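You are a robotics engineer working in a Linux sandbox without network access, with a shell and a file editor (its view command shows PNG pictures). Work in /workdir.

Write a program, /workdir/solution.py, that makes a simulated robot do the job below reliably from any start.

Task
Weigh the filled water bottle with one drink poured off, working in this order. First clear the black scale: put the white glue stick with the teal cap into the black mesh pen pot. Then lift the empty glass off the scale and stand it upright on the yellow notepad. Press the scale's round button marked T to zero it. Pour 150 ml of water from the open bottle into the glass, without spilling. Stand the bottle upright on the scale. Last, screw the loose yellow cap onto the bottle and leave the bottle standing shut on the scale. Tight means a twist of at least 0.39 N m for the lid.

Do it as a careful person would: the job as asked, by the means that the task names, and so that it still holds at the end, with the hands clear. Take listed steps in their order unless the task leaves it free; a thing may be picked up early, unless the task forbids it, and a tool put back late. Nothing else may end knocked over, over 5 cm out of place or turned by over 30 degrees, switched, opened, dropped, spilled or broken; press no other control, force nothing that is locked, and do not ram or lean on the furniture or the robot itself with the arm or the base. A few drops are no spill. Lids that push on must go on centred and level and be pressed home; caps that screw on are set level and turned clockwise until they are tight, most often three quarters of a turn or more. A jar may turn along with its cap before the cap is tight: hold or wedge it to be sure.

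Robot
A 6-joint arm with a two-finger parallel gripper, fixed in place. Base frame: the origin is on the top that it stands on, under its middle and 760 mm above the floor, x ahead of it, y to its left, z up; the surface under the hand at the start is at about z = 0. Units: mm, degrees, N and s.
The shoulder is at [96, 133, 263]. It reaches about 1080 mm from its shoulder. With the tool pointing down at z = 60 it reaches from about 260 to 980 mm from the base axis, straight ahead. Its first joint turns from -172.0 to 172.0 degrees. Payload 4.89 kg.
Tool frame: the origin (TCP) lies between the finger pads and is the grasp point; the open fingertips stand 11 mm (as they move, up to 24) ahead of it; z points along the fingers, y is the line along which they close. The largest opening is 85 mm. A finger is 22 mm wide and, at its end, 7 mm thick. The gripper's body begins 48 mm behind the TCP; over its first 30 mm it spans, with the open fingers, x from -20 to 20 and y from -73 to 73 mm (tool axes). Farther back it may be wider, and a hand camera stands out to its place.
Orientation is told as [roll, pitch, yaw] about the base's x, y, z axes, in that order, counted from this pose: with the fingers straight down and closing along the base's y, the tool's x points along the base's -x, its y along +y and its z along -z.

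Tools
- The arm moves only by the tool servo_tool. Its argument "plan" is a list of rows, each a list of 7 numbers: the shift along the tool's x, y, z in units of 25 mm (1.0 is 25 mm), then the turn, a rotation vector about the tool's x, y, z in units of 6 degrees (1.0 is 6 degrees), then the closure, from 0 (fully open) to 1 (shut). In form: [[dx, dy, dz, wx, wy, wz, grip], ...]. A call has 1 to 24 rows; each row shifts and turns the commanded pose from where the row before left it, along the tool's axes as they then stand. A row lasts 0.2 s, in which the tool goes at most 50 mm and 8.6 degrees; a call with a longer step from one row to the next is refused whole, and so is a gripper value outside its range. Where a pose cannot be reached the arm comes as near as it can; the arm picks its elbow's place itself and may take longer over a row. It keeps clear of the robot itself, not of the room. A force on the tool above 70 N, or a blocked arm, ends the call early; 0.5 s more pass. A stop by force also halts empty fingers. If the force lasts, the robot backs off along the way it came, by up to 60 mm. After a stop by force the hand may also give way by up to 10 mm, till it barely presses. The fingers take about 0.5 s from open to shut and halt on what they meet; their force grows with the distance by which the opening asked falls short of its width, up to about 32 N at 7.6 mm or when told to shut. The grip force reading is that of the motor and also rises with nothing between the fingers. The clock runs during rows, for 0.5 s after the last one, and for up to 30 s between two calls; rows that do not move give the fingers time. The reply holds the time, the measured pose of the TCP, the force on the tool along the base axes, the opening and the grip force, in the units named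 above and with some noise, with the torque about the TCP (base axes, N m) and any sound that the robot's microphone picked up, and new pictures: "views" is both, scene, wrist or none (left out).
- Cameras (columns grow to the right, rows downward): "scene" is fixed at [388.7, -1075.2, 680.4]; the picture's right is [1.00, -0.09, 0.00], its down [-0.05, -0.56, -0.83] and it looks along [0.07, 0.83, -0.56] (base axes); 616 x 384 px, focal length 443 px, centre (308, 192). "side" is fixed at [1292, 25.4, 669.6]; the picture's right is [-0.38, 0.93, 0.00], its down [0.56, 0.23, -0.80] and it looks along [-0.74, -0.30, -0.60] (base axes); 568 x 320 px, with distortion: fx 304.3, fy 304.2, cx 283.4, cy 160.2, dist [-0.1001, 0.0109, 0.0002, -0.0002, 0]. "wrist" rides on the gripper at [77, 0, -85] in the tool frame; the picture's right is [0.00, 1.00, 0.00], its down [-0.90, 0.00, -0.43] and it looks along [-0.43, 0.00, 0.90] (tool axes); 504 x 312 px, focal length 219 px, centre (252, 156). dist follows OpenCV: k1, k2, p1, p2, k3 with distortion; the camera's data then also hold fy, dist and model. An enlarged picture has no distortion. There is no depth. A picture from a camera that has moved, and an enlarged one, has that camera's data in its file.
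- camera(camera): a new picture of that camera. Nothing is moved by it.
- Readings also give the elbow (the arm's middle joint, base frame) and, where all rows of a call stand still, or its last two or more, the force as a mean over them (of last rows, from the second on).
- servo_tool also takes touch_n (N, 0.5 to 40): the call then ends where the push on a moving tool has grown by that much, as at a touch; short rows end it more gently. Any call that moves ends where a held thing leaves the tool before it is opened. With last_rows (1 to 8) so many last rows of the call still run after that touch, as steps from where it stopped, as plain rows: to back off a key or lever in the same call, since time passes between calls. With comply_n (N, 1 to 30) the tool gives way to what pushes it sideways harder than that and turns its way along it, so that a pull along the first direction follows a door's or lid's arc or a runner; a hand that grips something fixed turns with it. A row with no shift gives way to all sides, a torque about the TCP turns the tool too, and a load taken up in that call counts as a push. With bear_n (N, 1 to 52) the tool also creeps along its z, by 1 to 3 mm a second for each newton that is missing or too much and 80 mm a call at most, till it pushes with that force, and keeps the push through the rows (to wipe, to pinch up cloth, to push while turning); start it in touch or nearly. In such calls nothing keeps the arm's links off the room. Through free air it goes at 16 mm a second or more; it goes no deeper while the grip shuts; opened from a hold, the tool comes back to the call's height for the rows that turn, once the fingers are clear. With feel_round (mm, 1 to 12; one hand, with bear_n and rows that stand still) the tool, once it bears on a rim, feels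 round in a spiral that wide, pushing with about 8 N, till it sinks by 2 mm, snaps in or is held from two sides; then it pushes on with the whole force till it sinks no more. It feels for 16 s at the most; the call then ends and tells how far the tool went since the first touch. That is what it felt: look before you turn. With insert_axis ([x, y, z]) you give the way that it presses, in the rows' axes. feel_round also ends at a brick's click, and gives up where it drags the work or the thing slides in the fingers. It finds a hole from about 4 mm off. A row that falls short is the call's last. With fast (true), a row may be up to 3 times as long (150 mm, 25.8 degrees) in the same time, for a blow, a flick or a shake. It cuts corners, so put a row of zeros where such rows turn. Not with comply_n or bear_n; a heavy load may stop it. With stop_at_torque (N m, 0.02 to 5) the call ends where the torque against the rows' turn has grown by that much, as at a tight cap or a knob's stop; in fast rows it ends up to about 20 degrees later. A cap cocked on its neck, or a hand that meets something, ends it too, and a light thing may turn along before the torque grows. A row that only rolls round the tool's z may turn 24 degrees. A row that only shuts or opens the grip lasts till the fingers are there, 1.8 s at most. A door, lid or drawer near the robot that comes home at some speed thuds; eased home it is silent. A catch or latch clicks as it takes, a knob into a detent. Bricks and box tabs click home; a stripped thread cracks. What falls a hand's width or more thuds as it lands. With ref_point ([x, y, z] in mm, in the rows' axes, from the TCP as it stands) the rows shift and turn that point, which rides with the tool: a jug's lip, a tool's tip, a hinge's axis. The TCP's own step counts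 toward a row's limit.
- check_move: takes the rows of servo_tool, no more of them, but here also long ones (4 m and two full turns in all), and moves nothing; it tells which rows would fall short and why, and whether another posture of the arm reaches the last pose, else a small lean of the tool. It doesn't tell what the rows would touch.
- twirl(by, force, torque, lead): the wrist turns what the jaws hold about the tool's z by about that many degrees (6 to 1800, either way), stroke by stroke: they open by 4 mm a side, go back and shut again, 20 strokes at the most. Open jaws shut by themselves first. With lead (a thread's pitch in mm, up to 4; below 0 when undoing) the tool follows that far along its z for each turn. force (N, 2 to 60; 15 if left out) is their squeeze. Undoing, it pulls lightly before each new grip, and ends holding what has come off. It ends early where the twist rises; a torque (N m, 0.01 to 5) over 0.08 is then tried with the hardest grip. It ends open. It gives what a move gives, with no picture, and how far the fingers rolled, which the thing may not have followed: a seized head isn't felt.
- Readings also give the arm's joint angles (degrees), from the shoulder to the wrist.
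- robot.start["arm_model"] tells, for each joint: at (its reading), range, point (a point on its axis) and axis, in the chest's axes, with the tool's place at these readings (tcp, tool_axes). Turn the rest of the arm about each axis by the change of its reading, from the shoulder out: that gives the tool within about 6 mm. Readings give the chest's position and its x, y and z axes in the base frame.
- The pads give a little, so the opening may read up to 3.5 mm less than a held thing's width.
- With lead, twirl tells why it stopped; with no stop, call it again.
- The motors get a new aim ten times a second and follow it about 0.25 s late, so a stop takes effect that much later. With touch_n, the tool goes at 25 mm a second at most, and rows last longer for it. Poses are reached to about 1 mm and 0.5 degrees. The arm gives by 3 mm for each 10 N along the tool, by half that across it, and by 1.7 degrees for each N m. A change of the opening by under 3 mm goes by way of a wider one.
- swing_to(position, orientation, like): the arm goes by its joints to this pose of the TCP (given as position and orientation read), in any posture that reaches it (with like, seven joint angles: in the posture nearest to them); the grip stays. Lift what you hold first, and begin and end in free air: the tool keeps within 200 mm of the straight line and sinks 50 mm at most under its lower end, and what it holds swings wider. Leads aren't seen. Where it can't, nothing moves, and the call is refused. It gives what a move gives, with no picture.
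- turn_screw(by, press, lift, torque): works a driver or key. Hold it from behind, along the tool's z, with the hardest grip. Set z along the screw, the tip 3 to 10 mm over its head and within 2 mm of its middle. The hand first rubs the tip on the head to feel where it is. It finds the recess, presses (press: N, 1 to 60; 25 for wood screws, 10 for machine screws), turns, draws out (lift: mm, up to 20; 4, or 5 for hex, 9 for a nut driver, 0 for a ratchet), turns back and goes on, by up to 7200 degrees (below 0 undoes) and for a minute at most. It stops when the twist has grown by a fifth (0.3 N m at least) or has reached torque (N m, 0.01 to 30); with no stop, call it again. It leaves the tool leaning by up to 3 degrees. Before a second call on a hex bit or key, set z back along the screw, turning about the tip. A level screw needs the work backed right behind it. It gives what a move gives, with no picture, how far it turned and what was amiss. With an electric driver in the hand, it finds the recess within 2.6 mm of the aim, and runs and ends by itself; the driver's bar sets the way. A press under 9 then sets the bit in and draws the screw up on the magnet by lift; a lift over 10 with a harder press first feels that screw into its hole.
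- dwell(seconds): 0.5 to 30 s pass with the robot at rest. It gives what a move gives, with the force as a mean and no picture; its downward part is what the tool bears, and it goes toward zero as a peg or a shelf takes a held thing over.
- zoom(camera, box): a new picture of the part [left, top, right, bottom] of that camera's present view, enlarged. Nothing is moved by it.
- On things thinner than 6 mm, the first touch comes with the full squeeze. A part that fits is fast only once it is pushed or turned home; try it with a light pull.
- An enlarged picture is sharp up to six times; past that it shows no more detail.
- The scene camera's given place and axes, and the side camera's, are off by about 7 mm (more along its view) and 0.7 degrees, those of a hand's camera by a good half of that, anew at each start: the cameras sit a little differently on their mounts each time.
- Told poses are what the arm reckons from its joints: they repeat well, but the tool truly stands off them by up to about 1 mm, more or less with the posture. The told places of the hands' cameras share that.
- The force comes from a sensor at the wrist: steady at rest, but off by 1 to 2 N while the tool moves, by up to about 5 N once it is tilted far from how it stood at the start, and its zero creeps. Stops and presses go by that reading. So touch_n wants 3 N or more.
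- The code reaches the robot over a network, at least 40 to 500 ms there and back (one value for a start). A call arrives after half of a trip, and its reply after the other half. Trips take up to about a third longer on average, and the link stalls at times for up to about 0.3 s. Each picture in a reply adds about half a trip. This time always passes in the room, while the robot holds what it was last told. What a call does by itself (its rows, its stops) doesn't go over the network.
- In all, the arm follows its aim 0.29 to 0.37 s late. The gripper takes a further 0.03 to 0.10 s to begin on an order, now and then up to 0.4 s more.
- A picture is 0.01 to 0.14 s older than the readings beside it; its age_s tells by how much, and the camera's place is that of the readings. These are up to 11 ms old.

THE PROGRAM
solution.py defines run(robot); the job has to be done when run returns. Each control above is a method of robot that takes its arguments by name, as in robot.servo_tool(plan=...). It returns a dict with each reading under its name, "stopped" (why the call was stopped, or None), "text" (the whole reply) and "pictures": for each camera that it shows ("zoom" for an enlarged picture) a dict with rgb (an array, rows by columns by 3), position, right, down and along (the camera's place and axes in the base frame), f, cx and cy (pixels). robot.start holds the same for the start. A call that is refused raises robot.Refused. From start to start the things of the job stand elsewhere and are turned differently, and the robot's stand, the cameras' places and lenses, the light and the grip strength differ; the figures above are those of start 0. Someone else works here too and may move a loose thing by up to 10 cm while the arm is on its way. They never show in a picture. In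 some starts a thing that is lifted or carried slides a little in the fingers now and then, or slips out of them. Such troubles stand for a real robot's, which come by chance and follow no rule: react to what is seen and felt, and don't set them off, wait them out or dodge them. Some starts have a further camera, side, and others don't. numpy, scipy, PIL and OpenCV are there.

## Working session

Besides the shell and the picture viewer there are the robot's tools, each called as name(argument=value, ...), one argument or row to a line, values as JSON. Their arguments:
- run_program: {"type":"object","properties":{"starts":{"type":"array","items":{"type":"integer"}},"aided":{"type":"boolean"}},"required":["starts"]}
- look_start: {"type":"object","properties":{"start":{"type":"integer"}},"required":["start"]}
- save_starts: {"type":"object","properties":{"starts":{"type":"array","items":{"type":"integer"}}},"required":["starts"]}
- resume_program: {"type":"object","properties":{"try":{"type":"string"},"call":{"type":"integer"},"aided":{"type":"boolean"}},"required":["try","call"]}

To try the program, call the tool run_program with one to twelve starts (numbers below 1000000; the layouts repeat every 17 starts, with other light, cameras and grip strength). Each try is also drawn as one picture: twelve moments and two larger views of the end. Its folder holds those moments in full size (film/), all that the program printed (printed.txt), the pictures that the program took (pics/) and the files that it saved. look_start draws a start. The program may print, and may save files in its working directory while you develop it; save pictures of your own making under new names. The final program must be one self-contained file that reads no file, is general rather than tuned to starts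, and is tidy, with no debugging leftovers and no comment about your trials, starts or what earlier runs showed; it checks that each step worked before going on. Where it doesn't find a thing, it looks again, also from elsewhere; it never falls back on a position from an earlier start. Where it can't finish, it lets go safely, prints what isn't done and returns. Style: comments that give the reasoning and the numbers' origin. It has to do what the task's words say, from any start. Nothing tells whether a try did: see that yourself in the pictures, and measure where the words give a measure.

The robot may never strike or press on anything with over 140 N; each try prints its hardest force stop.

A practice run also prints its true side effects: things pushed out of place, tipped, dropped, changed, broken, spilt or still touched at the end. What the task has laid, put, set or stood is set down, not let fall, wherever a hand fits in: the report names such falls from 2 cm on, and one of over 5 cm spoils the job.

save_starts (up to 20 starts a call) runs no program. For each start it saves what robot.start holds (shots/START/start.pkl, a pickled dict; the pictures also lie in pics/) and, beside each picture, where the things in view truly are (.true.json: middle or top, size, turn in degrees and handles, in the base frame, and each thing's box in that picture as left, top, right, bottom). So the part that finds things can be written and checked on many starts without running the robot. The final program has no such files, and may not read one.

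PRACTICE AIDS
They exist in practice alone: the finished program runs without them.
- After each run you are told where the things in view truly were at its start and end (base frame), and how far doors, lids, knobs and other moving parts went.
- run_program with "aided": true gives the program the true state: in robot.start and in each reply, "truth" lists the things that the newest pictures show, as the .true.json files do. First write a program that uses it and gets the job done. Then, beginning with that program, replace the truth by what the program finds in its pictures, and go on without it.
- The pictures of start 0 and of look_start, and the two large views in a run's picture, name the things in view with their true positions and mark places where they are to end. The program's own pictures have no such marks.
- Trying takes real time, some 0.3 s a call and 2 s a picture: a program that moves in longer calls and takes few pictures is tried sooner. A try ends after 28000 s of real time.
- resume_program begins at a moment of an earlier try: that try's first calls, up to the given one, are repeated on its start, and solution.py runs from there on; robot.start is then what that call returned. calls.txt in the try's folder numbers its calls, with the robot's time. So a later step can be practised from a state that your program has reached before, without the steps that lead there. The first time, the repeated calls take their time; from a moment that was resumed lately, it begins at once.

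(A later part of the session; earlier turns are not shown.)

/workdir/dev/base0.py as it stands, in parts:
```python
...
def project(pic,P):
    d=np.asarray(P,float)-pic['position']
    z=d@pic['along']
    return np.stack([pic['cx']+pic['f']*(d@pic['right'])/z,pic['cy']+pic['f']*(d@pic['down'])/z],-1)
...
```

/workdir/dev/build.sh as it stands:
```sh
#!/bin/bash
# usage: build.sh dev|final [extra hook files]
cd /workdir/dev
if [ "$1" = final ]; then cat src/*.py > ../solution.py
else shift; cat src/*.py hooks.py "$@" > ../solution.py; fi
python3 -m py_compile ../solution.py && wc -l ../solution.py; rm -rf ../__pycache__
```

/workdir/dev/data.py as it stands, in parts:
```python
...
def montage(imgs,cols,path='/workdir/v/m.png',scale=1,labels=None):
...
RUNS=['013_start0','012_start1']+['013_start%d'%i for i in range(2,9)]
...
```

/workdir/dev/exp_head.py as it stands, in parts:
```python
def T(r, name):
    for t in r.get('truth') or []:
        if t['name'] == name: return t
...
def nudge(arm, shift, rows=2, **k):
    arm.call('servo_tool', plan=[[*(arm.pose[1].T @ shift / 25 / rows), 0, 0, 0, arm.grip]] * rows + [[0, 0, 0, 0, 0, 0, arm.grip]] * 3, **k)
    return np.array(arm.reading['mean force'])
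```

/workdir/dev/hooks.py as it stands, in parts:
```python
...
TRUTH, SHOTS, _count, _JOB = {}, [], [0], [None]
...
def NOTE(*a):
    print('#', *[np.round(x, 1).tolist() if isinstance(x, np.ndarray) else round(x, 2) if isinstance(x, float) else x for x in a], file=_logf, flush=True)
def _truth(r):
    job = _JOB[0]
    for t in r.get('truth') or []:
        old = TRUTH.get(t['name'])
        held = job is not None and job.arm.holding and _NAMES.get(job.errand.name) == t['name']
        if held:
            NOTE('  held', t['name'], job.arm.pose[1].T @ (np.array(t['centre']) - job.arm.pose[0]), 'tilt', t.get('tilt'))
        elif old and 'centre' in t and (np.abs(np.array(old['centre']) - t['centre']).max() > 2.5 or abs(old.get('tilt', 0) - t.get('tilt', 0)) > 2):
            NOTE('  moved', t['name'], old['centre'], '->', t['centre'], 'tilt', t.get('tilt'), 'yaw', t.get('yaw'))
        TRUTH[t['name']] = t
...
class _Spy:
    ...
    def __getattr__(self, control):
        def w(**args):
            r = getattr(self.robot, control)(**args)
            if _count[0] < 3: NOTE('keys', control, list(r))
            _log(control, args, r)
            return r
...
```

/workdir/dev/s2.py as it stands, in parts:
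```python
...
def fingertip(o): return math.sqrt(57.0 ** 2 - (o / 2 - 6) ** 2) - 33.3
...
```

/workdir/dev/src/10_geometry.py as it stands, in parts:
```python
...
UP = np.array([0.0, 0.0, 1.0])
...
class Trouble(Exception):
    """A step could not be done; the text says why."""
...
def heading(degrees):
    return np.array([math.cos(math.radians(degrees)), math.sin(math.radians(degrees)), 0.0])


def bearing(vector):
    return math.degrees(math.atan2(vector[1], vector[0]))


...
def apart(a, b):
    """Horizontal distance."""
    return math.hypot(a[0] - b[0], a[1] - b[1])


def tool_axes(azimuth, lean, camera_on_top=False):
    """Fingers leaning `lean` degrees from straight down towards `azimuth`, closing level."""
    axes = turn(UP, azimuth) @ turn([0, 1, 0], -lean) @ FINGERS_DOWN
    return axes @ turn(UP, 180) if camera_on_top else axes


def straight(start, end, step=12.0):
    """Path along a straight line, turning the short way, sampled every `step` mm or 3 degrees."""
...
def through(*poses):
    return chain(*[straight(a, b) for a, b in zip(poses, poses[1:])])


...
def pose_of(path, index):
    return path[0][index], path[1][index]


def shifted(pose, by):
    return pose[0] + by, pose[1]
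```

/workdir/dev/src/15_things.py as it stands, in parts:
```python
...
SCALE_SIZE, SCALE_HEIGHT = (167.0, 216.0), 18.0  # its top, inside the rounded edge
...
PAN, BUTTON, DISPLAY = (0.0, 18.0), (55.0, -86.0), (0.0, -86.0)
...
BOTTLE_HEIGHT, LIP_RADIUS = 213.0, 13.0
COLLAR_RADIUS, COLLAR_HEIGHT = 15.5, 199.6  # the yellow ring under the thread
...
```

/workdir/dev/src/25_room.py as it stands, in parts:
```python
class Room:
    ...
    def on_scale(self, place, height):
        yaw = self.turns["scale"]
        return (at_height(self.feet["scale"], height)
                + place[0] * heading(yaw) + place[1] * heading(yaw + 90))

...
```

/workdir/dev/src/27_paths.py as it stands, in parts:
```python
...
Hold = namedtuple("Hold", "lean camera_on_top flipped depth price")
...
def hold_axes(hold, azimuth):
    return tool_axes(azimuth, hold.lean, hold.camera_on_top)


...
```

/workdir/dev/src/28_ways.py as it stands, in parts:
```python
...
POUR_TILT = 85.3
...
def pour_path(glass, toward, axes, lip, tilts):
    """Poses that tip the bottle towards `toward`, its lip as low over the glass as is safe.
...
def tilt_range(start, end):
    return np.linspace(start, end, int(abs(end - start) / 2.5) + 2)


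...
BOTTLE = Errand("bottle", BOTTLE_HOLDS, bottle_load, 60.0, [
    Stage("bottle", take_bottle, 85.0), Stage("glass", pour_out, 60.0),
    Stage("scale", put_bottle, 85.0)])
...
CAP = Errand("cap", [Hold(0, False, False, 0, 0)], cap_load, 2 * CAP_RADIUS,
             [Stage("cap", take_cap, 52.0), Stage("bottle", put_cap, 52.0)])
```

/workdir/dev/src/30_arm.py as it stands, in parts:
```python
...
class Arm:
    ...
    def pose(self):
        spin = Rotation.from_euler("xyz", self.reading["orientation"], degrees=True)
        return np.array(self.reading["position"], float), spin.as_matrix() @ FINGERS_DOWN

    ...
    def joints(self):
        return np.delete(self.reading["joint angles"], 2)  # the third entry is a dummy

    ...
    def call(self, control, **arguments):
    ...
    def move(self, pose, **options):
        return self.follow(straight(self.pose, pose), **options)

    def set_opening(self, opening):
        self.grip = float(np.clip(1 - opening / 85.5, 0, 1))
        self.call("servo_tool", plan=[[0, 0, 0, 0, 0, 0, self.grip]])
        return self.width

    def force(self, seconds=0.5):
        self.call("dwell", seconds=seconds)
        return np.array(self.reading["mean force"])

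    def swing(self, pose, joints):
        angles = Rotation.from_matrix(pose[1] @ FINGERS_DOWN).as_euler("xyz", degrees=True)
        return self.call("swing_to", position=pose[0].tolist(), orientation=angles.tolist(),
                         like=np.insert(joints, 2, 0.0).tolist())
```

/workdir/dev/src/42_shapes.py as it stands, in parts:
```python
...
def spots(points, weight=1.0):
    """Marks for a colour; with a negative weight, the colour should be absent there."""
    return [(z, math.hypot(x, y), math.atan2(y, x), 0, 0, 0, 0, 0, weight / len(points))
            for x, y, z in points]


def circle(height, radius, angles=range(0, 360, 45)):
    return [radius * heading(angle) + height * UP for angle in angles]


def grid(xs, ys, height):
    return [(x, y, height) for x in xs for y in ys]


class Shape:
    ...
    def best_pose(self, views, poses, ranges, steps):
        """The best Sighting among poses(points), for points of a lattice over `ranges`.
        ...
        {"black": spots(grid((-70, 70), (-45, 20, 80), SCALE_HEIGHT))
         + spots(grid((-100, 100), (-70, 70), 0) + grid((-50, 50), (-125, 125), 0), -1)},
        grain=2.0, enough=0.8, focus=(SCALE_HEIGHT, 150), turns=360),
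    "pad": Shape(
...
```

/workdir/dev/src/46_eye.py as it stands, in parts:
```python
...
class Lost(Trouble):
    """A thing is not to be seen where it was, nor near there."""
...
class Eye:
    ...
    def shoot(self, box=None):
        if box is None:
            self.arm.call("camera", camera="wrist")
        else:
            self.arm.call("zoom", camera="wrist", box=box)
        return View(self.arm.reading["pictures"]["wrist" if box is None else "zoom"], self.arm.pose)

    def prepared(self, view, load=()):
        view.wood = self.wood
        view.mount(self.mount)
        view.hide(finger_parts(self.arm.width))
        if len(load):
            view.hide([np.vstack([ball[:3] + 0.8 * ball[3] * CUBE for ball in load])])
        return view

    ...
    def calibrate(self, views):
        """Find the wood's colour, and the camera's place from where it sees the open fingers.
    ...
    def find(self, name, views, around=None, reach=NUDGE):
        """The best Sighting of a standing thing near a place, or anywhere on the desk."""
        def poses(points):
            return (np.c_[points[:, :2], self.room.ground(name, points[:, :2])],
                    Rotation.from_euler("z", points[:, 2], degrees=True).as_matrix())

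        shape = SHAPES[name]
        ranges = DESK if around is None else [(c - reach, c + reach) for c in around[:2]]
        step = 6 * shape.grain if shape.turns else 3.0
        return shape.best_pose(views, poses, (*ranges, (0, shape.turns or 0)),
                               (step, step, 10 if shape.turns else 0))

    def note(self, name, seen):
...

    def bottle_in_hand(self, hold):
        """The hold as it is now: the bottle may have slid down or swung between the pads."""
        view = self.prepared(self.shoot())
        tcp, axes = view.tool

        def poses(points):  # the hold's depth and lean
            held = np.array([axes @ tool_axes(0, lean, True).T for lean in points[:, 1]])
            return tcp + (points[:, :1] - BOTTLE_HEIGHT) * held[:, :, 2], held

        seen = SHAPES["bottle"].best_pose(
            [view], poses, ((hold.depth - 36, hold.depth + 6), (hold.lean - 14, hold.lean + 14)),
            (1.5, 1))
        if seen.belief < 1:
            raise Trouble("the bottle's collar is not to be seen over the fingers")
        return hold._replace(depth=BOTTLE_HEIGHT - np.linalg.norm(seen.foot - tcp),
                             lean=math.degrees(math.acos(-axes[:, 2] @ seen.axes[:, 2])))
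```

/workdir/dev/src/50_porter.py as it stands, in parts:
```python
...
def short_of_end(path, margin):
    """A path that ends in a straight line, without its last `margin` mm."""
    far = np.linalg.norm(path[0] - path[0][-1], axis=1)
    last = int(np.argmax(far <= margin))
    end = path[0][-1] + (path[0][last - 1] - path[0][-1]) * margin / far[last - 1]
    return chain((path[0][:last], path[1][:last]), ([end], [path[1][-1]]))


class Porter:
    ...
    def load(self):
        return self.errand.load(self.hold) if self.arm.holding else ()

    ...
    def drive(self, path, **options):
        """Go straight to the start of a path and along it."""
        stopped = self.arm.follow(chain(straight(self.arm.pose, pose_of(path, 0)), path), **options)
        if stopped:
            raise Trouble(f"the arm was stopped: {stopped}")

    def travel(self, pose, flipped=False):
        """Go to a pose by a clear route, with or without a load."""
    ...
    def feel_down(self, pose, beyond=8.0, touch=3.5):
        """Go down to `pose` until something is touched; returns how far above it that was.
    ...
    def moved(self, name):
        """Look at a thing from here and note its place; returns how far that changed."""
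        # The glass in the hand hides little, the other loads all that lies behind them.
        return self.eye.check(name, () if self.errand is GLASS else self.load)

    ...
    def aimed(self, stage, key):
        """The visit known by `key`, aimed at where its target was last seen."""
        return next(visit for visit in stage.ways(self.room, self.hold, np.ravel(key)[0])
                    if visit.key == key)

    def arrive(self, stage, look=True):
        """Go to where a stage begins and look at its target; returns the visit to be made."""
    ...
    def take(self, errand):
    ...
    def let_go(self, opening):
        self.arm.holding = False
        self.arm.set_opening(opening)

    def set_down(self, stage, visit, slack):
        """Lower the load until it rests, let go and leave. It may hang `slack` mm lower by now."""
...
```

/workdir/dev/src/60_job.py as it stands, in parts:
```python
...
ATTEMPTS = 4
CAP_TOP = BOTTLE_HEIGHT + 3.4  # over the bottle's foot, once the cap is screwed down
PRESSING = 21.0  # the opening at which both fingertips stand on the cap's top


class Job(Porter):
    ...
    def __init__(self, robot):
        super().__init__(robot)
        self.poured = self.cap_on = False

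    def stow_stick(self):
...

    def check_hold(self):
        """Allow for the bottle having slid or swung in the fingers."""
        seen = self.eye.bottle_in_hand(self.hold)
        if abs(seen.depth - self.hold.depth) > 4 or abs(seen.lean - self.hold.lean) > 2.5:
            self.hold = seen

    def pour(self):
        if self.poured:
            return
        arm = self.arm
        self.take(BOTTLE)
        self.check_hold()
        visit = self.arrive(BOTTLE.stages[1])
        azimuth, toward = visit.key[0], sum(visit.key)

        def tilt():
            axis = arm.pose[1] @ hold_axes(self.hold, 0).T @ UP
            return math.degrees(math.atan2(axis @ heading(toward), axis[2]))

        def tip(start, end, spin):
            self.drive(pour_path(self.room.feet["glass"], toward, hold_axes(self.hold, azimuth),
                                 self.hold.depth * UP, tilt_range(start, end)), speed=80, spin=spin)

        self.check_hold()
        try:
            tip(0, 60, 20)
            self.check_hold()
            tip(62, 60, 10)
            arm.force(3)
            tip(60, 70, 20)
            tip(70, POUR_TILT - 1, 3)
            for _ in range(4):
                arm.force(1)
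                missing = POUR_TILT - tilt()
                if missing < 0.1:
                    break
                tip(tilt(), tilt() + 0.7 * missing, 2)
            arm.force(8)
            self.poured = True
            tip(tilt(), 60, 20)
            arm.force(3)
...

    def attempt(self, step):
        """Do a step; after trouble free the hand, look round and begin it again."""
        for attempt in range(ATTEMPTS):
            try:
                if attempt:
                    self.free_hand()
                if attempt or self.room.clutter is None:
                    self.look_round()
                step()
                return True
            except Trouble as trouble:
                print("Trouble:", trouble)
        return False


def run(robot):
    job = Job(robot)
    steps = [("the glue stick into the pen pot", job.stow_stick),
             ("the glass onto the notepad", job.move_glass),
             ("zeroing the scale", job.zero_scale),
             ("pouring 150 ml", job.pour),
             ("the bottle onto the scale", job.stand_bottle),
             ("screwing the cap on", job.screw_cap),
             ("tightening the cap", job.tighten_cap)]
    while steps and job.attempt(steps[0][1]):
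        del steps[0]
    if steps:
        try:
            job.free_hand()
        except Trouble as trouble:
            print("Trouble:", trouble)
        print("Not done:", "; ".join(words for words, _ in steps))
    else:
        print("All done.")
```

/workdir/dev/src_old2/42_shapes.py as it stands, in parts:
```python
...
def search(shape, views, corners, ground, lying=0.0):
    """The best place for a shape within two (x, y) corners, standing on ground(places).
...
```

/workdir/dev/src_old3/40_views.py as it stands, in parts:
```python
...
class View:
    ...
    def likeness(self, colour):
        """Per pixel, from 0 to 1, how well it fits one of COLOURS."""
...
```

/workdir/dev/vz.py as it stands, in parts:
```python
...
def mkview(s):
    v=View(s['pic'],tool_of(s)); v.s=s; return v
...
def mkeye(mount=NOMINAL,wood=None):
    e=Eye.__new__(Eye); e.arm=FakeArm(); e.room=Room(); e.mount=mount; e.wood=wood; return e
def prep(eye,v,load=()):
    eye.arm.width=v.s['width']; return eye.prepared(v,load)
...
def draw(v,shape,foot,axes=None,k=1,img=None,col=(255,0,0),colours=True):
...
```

View /workdir/v/m.png

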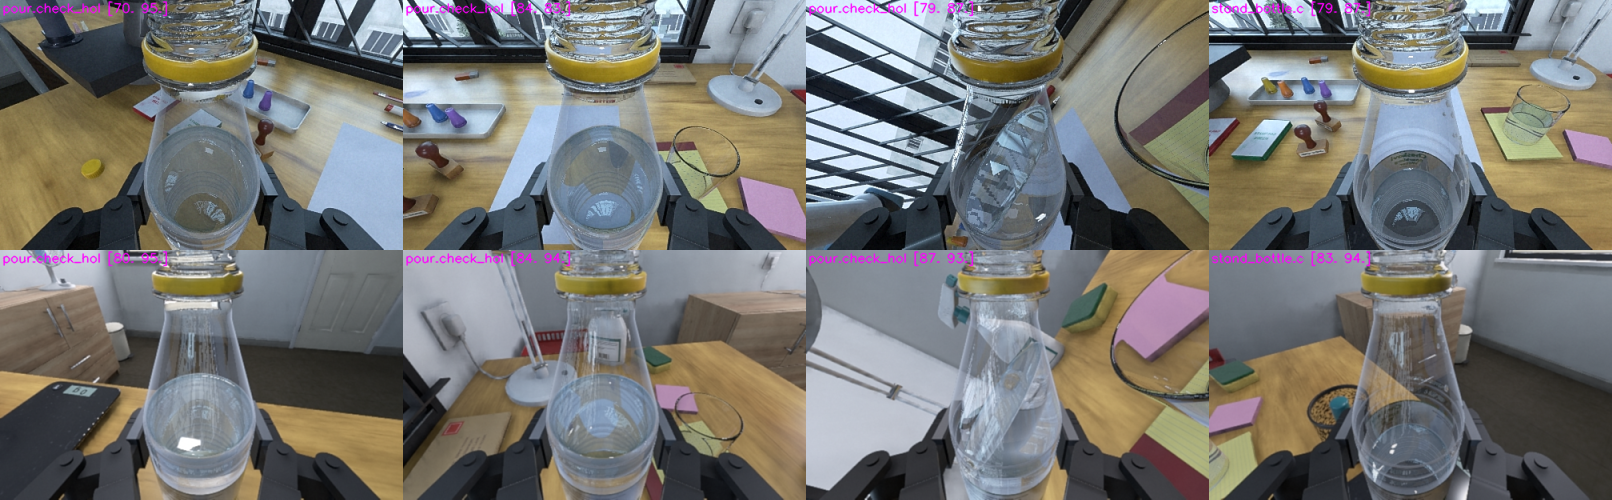

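```bash
cd /workdir/dev; python3 - <<'EOF'
s=open('src/46_eye.py').read()
i=s.index('    def bottle_in_hand')
s=s[:i]+'''    def bottle_in_hand(self, hold):
        """The hold as it is now: the bottle may have slid down or swung between the pads.

        Its yellow collar is right before the camera, so the band's width tells its distance.
        """
        view = self.prepared(self.shoot())
        yellow = cv2.erode(np.uint8(view.likeness("yellow")[..., 0] > 0.5), np.ones((5, 1)))
        boxes = cv2.connectedComponentsWithStats(yellow)[2][1:]
        bands = np.array([(left - 0.5, left + width - 0.5, top + height + 1.5)
                          for left, top, width, height, _ in boxes if width > 60]).reshape(-1, 3)
        tcp, axes = view.tool
        edge = np.array(circle(COLLAR_HEIGHT - 2 - BOTTLE_HEIGHT, COLLAR_RADIUS, range(0, 360, 10)))
        best = (12.0, None)  # pixels by which the band's ends and lower edge may miss
        for lean in hold.lean + np.arange(-20, 20, 0.5):
            depths = np.arange(50, 105, 0.5)
            places = view.project(tcp + (edge + depths[:, None, None] * UP)
                                  @ tool_axes(0, lean, True) @ axes.T)
            ends = np.c_[places[..., 0].min(axis=1), places.max(axis=1)]
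            misses = np.linalg.norm(ends[:, None] - bands, axis=2).min(axis=1, initial=99)
            if misses.min() < best[0]:
                best = misses.min(), hold._replace(depth=depths[misses.argmin()], lean=lean)
        if best[1] is None:
            raise Trouble("the bottle's collar is not to be seen over the fingers")
        return best[1]


'''
open('src/46_eye.py','w').write(s)
EOF
cat > v2.py <<'EOF'
from vz import *
import sys
ims=[]
for run in sys.argv[1:]:
    for s in load(run,'.*bottle_in_hand'):
        eye=mkeye(s['mount'],s['wood']); eye.arm.width=s['width']; eye.shoot=lambda box=None: mkview(s)
        try: h=eye.bottle_in_hand(Hold(75,True,True,95,0))
        except Trouble as e: h=Hold(0,0,0,0,0)
        t=s['truth']['water bottle']; c=s['pose'][1].T@(np.array(t['centre'])-s['pose'][0])
        print(run,s['tag'][:12],h.depth,h.lean,'| true depth %.1f'%(106.5-np.linalg.norm(c)),c.round(1),'tool lean %.1f'%np.degrees(np.arccos(-s['pose'][1][2,2])),'tilt',t['tilt'])
        v=eye.prepared(mkview(s)); ims.append(v.likeness('yellow')[...,0]*255)
montage(ims,4,scale=.6)
EOF
python3 v2.py 014_start9 014_start10
```

```text
014_start9 pour.check_h 93.0 72.0 | true depth 94.4 [-11.2   0.7   4.5] tool lean 70.0 tilt 1
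014_start9 pour.check_h 93.0 72.0 | true depth 94.6 [-11.   -0.    4.6] tool lean 69.9 tilt 1
014_start9 pour.check_h 91.5 73.5 | true depth 94.1 [-11.6   0.1   4.4] tool lean 84.2 tilt 60
014_start9 stand_bottle 92.0 71.0 | true depth 93.6 [-12.4   0.1   3.7] tool lean 69.9 tilt 0
014_start10 pour.check_h 94.0 82.5 | true depth 95.7 [-10.7   0.3   1.5] tool lean 80.1 tilt 0
014_start10 pour.check_h 94.0 83.0 | true depth 94.7 [-11.6  -0.6   2. ] tool lean 80.1 tilt 0
014_start10 pour.check_h 0 0 | true depth 95.3 [-11.1  -0.1   1.3] tool lean 88.4 tilt 60
014_start10 stand_bottle 93.5 84.0 | true depth 95.0 [-11.4  -0.5   1.6] tool lean 80.0 tilt 0
```

View /workdir/v/m.png

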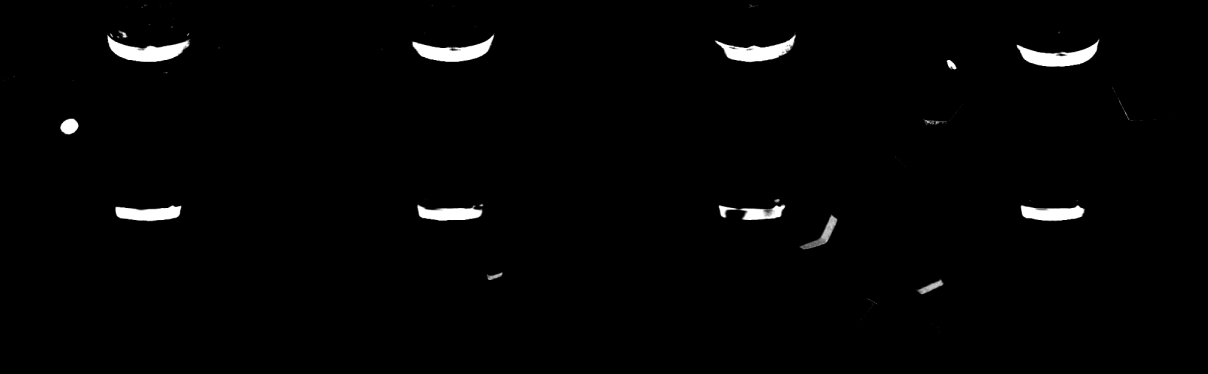

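```bash
cd /workdir/dev; python3 - <<'EOF'
def sub(f, a, b, n=1):
    s=open(f).read(); assert s.count(a)>=1,(f,a); open(f,'w').write(s.replace(a,b,n))
sub('src/46_eye.py','''        yellow = cv2.erode(np.uint8(view.likeness("yellow")[..., 0] > 0.5), np.ones((5, 1)))
''','''        yellow = cv2.erode(np.uint8(view.likeness("yellow")[..., 0] > 0.5), np.ones((5, 1)))
        yellow = cv2.morphologyEx(yellow, cv2.MORPH_CLOSE, np.ones((1, 41)))  # bridges glints
''')
sub('src/46_eye.py','''        edge = np.array(circle(COLLAR_HEIGHT - 2 - BOTTLE_HEIGHT, COLLAR_RADIUS, range(0, 360, 10)))
        best = (12.0, None)  # pixels by which the band's ends and lower edge may miss
''','''        # The band's lower edge, from the mouth; its grazed ends do not look yellow.
        edge = np.array(circle(COLLAR_HEIGHT - 2 - BOTTLE_HEIGHT, 14.6, range(0, 360, 10)))
        best = (12.0, hold)  # pixels by which the band's ends and lower edge may miss
''')
sub('src/46_eye.py','''        if best[1] is None:
            raise Trouble("the bottle's collar is not to be seen over the fingers")
''','')
sub('src/46_eye.py','''        step = 6 * shape.grain if shape.turns else 3.0
        return shape.best_pose(views, poses, (*ranges, (0, shape.turns or 0)),
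                               (step, step, 10 if shape.turns else 0))
''','''        if shape.turns is None:
            return shape.best_pose(views, poses, (*ranges, (0, 0)), (3, 3, 0))
        # From close by the scale's ends look alike, so a known bearing is only refined.
        known = self.room.turns.get(name)
        bearings = (0, shape.turns) if known is None else (known - 70, known + 70)
        return shape.best_pose(views, poses, (*ranges, bearings), (6 * shape.grain,) * 2 + (10,))
''')
EOF
python3 v2.py 014_start9 014_start10
cat > v3.py <<'EOF'
from vz import *
ims=[]
for run in RUNS+['014_start9','014_start10']:
    eye=mkeye()
    if run in RUNS: B=[mkview(s) for s in load(run,'rowB')]; A=[mkview(s) for s in load(run,'rowA')]
    else: L=[mkview(s) for s in load(run,'look_round.*')]; B,A=L[:7],L[13:17]
    eye.calibrate(B)
    for v in B+A: prep(eye,v)
    f=eye.find('scale',B+A); out=[]
    for k in (0,180):
        eye.room.turns['scale']=k; g=eye.find('scale',B+A,f.foot,12); out.append((round(g.belief,2),round(bearing(g.axes[:,0]))))
    print(run,round(f.belief,2),round(bearing(f.axes[:,0])),out,flush=True)
    v=B[2] if run not in RUNS else B[3]; ims.append(draw(v,SHAPES['scale'],f.foot,f.axes))
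montage(ims,4,scale=.8)
EOF
python3 v3.py
```

```text
014_start9 pour.check_h 94.5 70.0 | true depth 94.4 [-11.2   0.7   4.5] tool lean 70.0 tilt 1
014_start9 pour.check_h 94.5 70.0 | true depth 94.6 [-11.   -0.    4.6] tool lean 69.9 tilt 1
014_start9 pour.check_h 93.0 71.5 | true depth 94.1 [-11.6   0.1   4.4] tool lean 84.2 tilt 60
014_start9 stand_bottle 94.0 69.0 | true depth 93.6 [-12.4   0.1   3.7] tool lean 69.9 tilt 0
014_start10 pour.check_h 95.5 79.5 | true depth 95.7 [-10.7   0.3   1.5] tool lean 80.1 tilt 0
014_start10 pour.check_h 95.0 80.5 | true depth 94.7 [-11.6  -0.6   2. ] tool lean 80.1 tilt 0
014_start10 pour.check_h 96.0 79.5 | true depth 95.3 [-11.1  -0.1   1.3] tool lean 88.4 tilt 60
014_start10 stand_bottle 95.0 80.5 | true depth 95.0 [-11.4  -0.5   1.6] tool lean 80.0 tilt 0
013_start0 1.27 0 [(np.float64(1.27), 0), (np.float64(1.06), 180)]
012_start1 1.37 0 [(np.float64(1.37), 0), (np.float64(1.15), -180)]
013_start2 1.23 0 [(np.float64(1.23), 1), (np.float64(1.05), 180)]
013_start3 1.41 0 [(np.float64(1.41), 0), (np.float64(1.18), 179)]
013_start4 1.48 0 [(np.float64(1.48), 0), (np.float64(1.15), 180)]
013_start5 1.28 0 [(np.float64(1.28), 0), (np.float64(1.06), 179)]
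013_start6 1.34 0 [(np.float64(1.34), 0), (np.float64(1.09), -180)]
013_start7 1.55 0 [(np.float64(1.55), 0), (np.float64(1.2), -180)]
013_start8 1.27 0 [(np.float64(1.27), 0), (np.float64(1.09), 180)]
014_start9 1.33 0 [(np.float64(1.33), 0), (np.float64(1.07), 180)]
014_start10 1.28 0 [(np.float64(1.28), 0), (np.float64(1.02), -179)]
```

View /workdir/v/m.png

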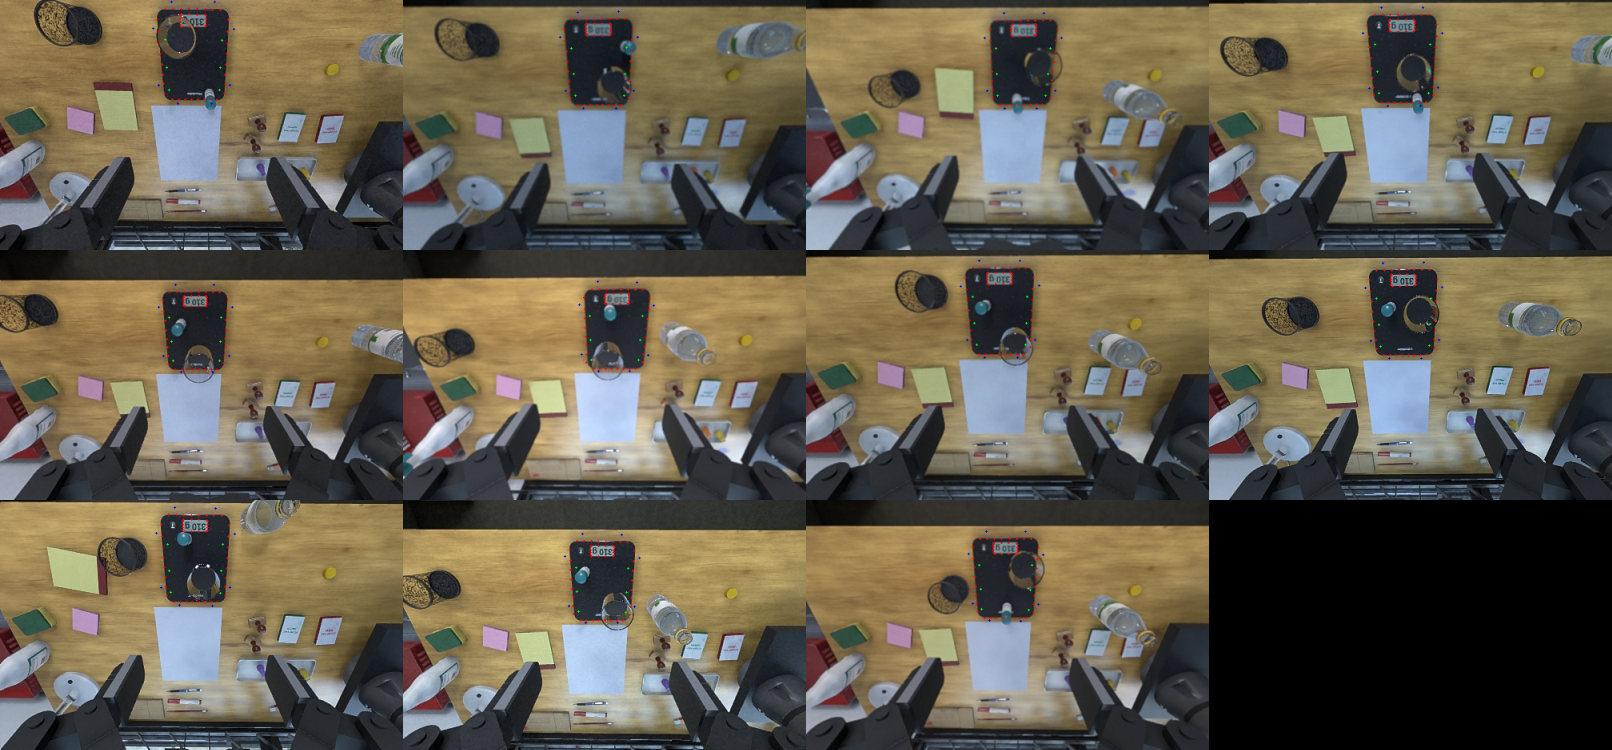

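```bash
cd /workdir/dev; cat > disp.py <<'EOF'
from data import *
import sys
ims=[];labs=[]
for run in sys.argv[1:]:
    run=run.rstrip('/').split('/')[-1]
    try: s=load(run,'dev_end')[-1]
    except Exception as e: continue
    ims.append(cv2.resize(s['pic']['rgb'],(240,150),interpolation=cv2.INTER_AREA)); labs.append(run)
montage(ims,6,labels=labs)
EOF
python3 disp.py 014_start9 014_start10; grep -h "dw seconds=[38]" ../runs/014_start*/log.txt | cut -c1-150
```

```text
174 335.9 dw seconds=3  p 846.4,2.8,131.1 o -86.1,29.5,88.1 F 0.27,-3.86,1.25 M -0.06,0.79,0.78 w 59.8 31.8
183 363.6 dw seconds=8  p 847.3,8.3,127.7 o -89.5,4.6,87 F 0.3,-3.71,2.86 M -0.04,0.82,0.79 w 59.8 31.6
185 370.1 dw seconds=3  p 845.6,3,131.6 o -86.2,29.7,88 F 0.62,-3.5,2.59 M -0.06,0.74,0.72 w 59.8 31.9
255 541.5 dw seconds=3  p 618.9,-308.5,337.9 o 2.7,0,-126.7 F 0.5,0.32,0.09 M -0.06,0.04,0.02 w 20.5 0.1
106 197.2 dw seconds=3  p 732.8,-96.7,135.5 o -83.4,29.1,-167 F 0.4,1.55,-4.74 M 0.01,-0.11,0.2 w 60.0 44.3
115 224.3 dw seconds=8  p 728.6,-96.5,128.2 o -89.1,4.5,-168.4 F 0.55,1.42,-3.53 M 0.01,-0.08,0.19 w 60.0 44.4
117 230.8 dw seconds=3  p 732.4,-96.6,135.6 o -83.7,29.2,-166.8 F -0.43,1.55,-3.44 M 0.01,-0.11,0.07 w 60.0 44.7
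280 557.6 dw seconds=3  p 718.9,-246.2,329.8 o -0.1,-0.3,-89.8 F 0.96,0.3,-0.47 M -0.02,0.19,-0.02 w 20.7 0.1
```

View /workdir/v/m.png

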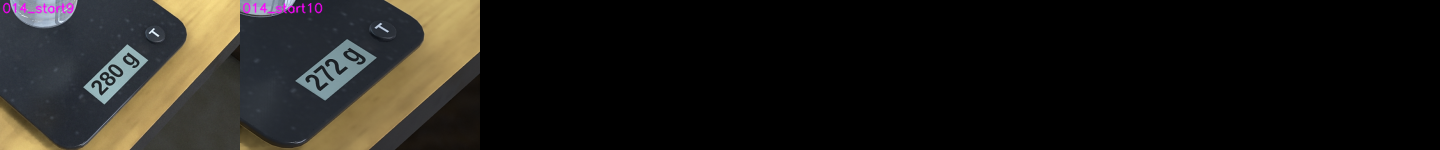

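```bash
cd /workdir/dev; python3 - <<'EOF'
def sub(f, a, b, n=1):
    s=open(f).read(); assert s.count(a)>=1,(f,a); open(f,'w').write(s.replace(a,b,n))
sub('src/42_shapes.py','''         + spots(grid((-100, 100), (-70, 70), 0) + grid((-50, 50), (-125, 125), 0), -1)},''',
'''         + spots(grid((-100, 100), (-70, 70), 0) + grid((-50, 50), (-125, 125), 0), -1)
         + spots(grid((-25, 25), (-94, -78), SCALE_HEIGHT), -0.3)},''')
sub('src/30_arm.py','''    def swing(self''','''    def nudge(self, shift=(0, 0, 0), roll=0.0, rest=0):
        """Shift and roll the commanded pose, which under load is not the measured one."""
        row = [*(self.pose[1].T @ shift / 50), 0, 0, roll / 12, self.grip]
        return self.call("servo_tool", plan=[row] * 2 + [[0] * 6 + [self.grip]] * rest)

    def swing(self''')
s=open('src/60_job.py').read()
i=s.index('    def check_hold'); j=s.index('    def attempt(')
s=s[:i]+'''    def check_hold(self):
        """Allow for the bottle having slid or swung in the fingers."""
        seen = self.eye.bottle_in_hand(self.hold)
        if abs(seen.depth - self.hold.depth) > 4 or abs(seen.lean - self.hold.lean) > 2.5:
            self.hold, self.visits = seen, []

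    def pour(self):
        """Tip the bottle to the angle at which just the wanted rest stays in it."""
        arm, stage = self.arm, BOTTLE.stages[1]
        self.take(BOTTLE)
        self.check_hold()
        key = self.arrive(stage).key
        azimuth, toward = key[0], sum(key)

        def tilt():
            axis = arm.pose[1] @ hold_axes(self.hold, 0).T @ UP
            return math.degrees(math.atan2(axis @ heading(toward), axis[2]))

        def tip(end, spin):
            self.drive(pour_path(self.room.feet["glass"], toward, hold_axes(self.hold, azimuth),
                                 self.hold.depth * UP, tilt_range(max(tilt(), 0), end)),
                       speed=80, spin=spin)

        self.check_hold()
        try:
            tip(DRY_TILT - 5, 20)
            self.check_hold()
            tip(DRY_TILT, 20)
            before = arm.force(1)[2]
            tip(POUR_TILT - 1, 3)
            # The arm misses by up to half a degree, so the last degree is crept up on.
            for _ in range(4):
                arm.force(1)
                if tilt() > POUR_TILT - 0.1:
                    break
                tip(0.3 * tilt() + 0.7 * POUR_TILT, 2)
            arm.force(8)
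            tip(DRY_TILT, 20)
            self.lighter += arm.force(1)[2] - before
        finally:
            tip(0, 20)
        self.drive(self.aimed(stage, key).outward, speed=80)
        if self.lighter < 0.6:  # the drink weighs 1.5 N, and the wrist feels to about 0.3 N
            raise Trouble("the bottle has not become lighter")

    def stand_bottle(self):
        feet, stage = self.room.feet, BOTTLE.stages[2]
        if not self.arm.holding:
            if apart(feet["bottle"], self.room.on_scale(PAN, 0)) < 30:
                return
            self.take(BOTTLE)
            self.visits = []
        key = self.arrive(stage, look=False).key  # the bottle hides the scale from the camera
        self.check_hold()
        self.set_down(stage, self.aimed(stage, key), 22)
        feet["bottle"] = self.room.on_scale(PAN, SCALE_HEIGHT)
        if self.moved("bottle") > 30:
            raise Trouble("the bottle does not stand in the middle of the scale")

    def screw_cap(self):
        """Set the cap on the neck and run it down the thread, bearing on it lightly."""
        arm = self.arm
        self.take(CAP)
        visit = self.arrive(CAP.stages[1])
        seat = pose_of(visit.inward, -1)

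        def spin(sense):  # 288 degrees
            for _ in range(3):
                arm.call("servo_tool", plan=[[0, 0, 0, 0, 0, sense, 1]] * 16, bear_n=10)

        self.drive(short_of_end(visit.inward, 20), speed=60)
        if self.feel_down(seat) > 3:  # on the neck's rim, not over it
            arm.call("servo_tool", plan=[[0, 0, 0, 0, 0, 0, 1]] * 5, bear_n=10, feel_round=4)
        spin(1)
        if not -7 < arm.pose[0][2] - seat[0][2] < 2:  # the thread takes it down by 3 mm
            spin(-1)
            self.drive(straight(arm.pose, pose_of(visit.outward, -1)), speed=60)
            raise Trouble("the cap did not go down over the neck")
        self.let_go(52)
        self.wanted.remove("cap")
        self.room.feet["bottle"][:2] = arm.pose[0][:2]

    def bear_down(self, zero):
        """Press with PRESS and with no push to the side, which would rock the bottle."""
        arm = self.arm
        felt = arm.force() - zero
        for _ in range(12):
            if abs(felt[2] - PRESS) < 1.5 and math.hypot(felt[0], felt[1]) < 1.8:
                break
            # Arm, fingers and bottle together give by about 0.5 mm for each newton.
            arm.nudge(np.clip(0.42 * (felt - PRESS * UP), (-2, -2, -7), (2, 2, 7)), rest=3)
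            felt = arm.reading["mean force"] - zero

    def tighten_cap(self):
        """With one hand, only the scale's friction can hold the bottle against the twist.

        So the fingertips press on the cap's top and turn it, until the twist is there.
        """
        arm = self.arm
        for _ in range(3):
            top = self.room.feet["bottle"] + (CAP_TOP + fingertip(PRESSING)) * UP
            self.drive(through(arm.pose, shifted((top, arm.pose[1]), 12 * UP)), speed=50)
            arm.set_opening(PRESSING)
            axes = tool_axes(bearing(-arm.pose[1][:, 0]) + max(arm.joints[5] - 40, 0), 0)
            arm.move((top + 12 * UP, axes), spin=40)
            zero = arm.force()
            height = self.feel_down((top, axes))
            twists = [0.0, 0.0]
            while height > -2.5 and len(twists) < 20 and min(twists[-2:]) < TWIST:
                self.bear_down(zero)
                arm.nudge(roll=6)
                twists.append(arm.reading["moment"][2])
            self.room.feet["bottle"][:2] = arm.pose[0][:2]
            seated = arm.pose[0][2] - top[2] < 1
            for _ in range(2):  # the first lift mostly takes back the arm's give
                arm.move(shifted(arm.pose, 60 * UP), speed=60)
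            if height <= -2.5:
                self.wanted.append("cap")
                raise Lost("the cap is not on the bottle")
            if seated and min(twists[-2:]) >= TWIST:
                return
        raise Trouble("the cap did not reach its twist")

    def close_bottle(self):
        if "cap" in self.wanted:
            self.screw_cap()
        else:
            self.travel((self.room.feet["bottle"] + 320 * UP, tool_axes(0, 0)))
        self.tighten_cap()

'''+s[j:]
s=s.replace('''             ("screwing the cap on", job.screw_cap),
             ("tightening the cap", job.tighten_cap)]''','''             ("screwing the cap tight", job.close_bottle)]''')
s=s.replace('''CAP_TOP = BOTTLE_HEIGHT + 3.4  # over the bottle's foot, once the cap is screwed down
PRESSING = 21.0  # the opening at which both fingertips stand on the cap's top
''','''DRY_TILT = 68.0  # no water runs yet
CAP_TOP = BOTTLE_HEIGHT + 4.3  # over the bottle's foot, once the cap is screwed down
PRESSING = 21.0  # the opening at which both fingertips stand on the cap's top
# The scale's top holds the bottle with 7 N mm for each newton on it, and the arm stops at 70 N.
PRESS, TWIST = 64.0, 0.42  # the twist is the task's 0.39 N m and a margin for the sensor's noise
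''')
s=s.replace("        self.poured = self.cap_on = False\n","        self.lighter = 0.0  # newtons that the bottle has lost by pouring\n")
open('src/60_job.py','w').write(s)
sub('hooks.py','''        if held:
            NOTE''','''        if held:
            if r.get('pictures') and 'zoom' not in r['pictures']: NOTE''')
sub('hooks.py',"            if _count[0] < 3: NOTE('keys', control, list(r))\n","")
EOF
./build.sh dev
cat > summ.py <<'EOF'
import sys,re,numpy as np
for d in sys.argv[1:]:
    L=open(d.rstrip('/')+'/log.txt').read().split('\n'); print('==',d)
    last=''; errs=[]; bel={}
    for i,l in enumerate(L):
        if re.match(r'\d+ [\d.]+ ',l): last=l
        m=re.match(r'# saw (\w+) .* belief ([\d.]+)(?: err \[(.*)\])?',l)
        if m:
            bel[m[1]]=min(bel.get(m[1],9),float(m[2]))
            if m[3]:
                e=np.hypot(*[float(x) for x in m[3].split(',')][:2])
                if e>4.5: print('   ',l[:100],'after',last[:9])
        m=re.match(r'#   moved (.*?) (\[.*?\]) -> (\[.*?\]) tilt (\d+)',l)
        if m and (np.linalg.norm(np.subtract(eval(m[2]),eval(m[3])))>7 or int(m[4])>2): print('   ',l[4:120],'| after',last[:50])
        if re.search('TROUBLE|CRASH|leant|blocked|thud|crack|held thing|feel_round|# weak',l): print('  ',l[:260])
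    H=[re.search(r'held (.*?) (\[.*\]) tilt (\d+)',l) for l in L]; seen={}
    for m in H:
        if m:
            v=np.array(eval(m[2]))
            if m[1] in seen and np.linalg.norm(v-seen[m[1]])>2.5: print('    slid',m[1],seen[m[1]],'->',v,'tilt',m[3])
            seen[m[1]]=v
    print('   touch',*[l.split()[-1] for l in L if l.startswith('# touch')],'| hand',*[l[10:] .replace(' ','/') for l in L if l.startswith('# in hand')],'| belief',*['%s %.2f'%(k[:3],v) for k,v in bel.items()])
    tw=[re.search(r' F (\S+) M \S+,(\S+) w',l) for l in L if ' sv  2 p' in l]
    print('   twist',*[m[2] for m in tw if float(m[1].split(',')[2])>30],'| dw',*[l.split(' F ')[1].split()[0].split(',')[2] for l in L if 'dw seconds=1 ' in l][::1],'|',last[:10])
EOF
```

```text
1737 ../solution.py
```

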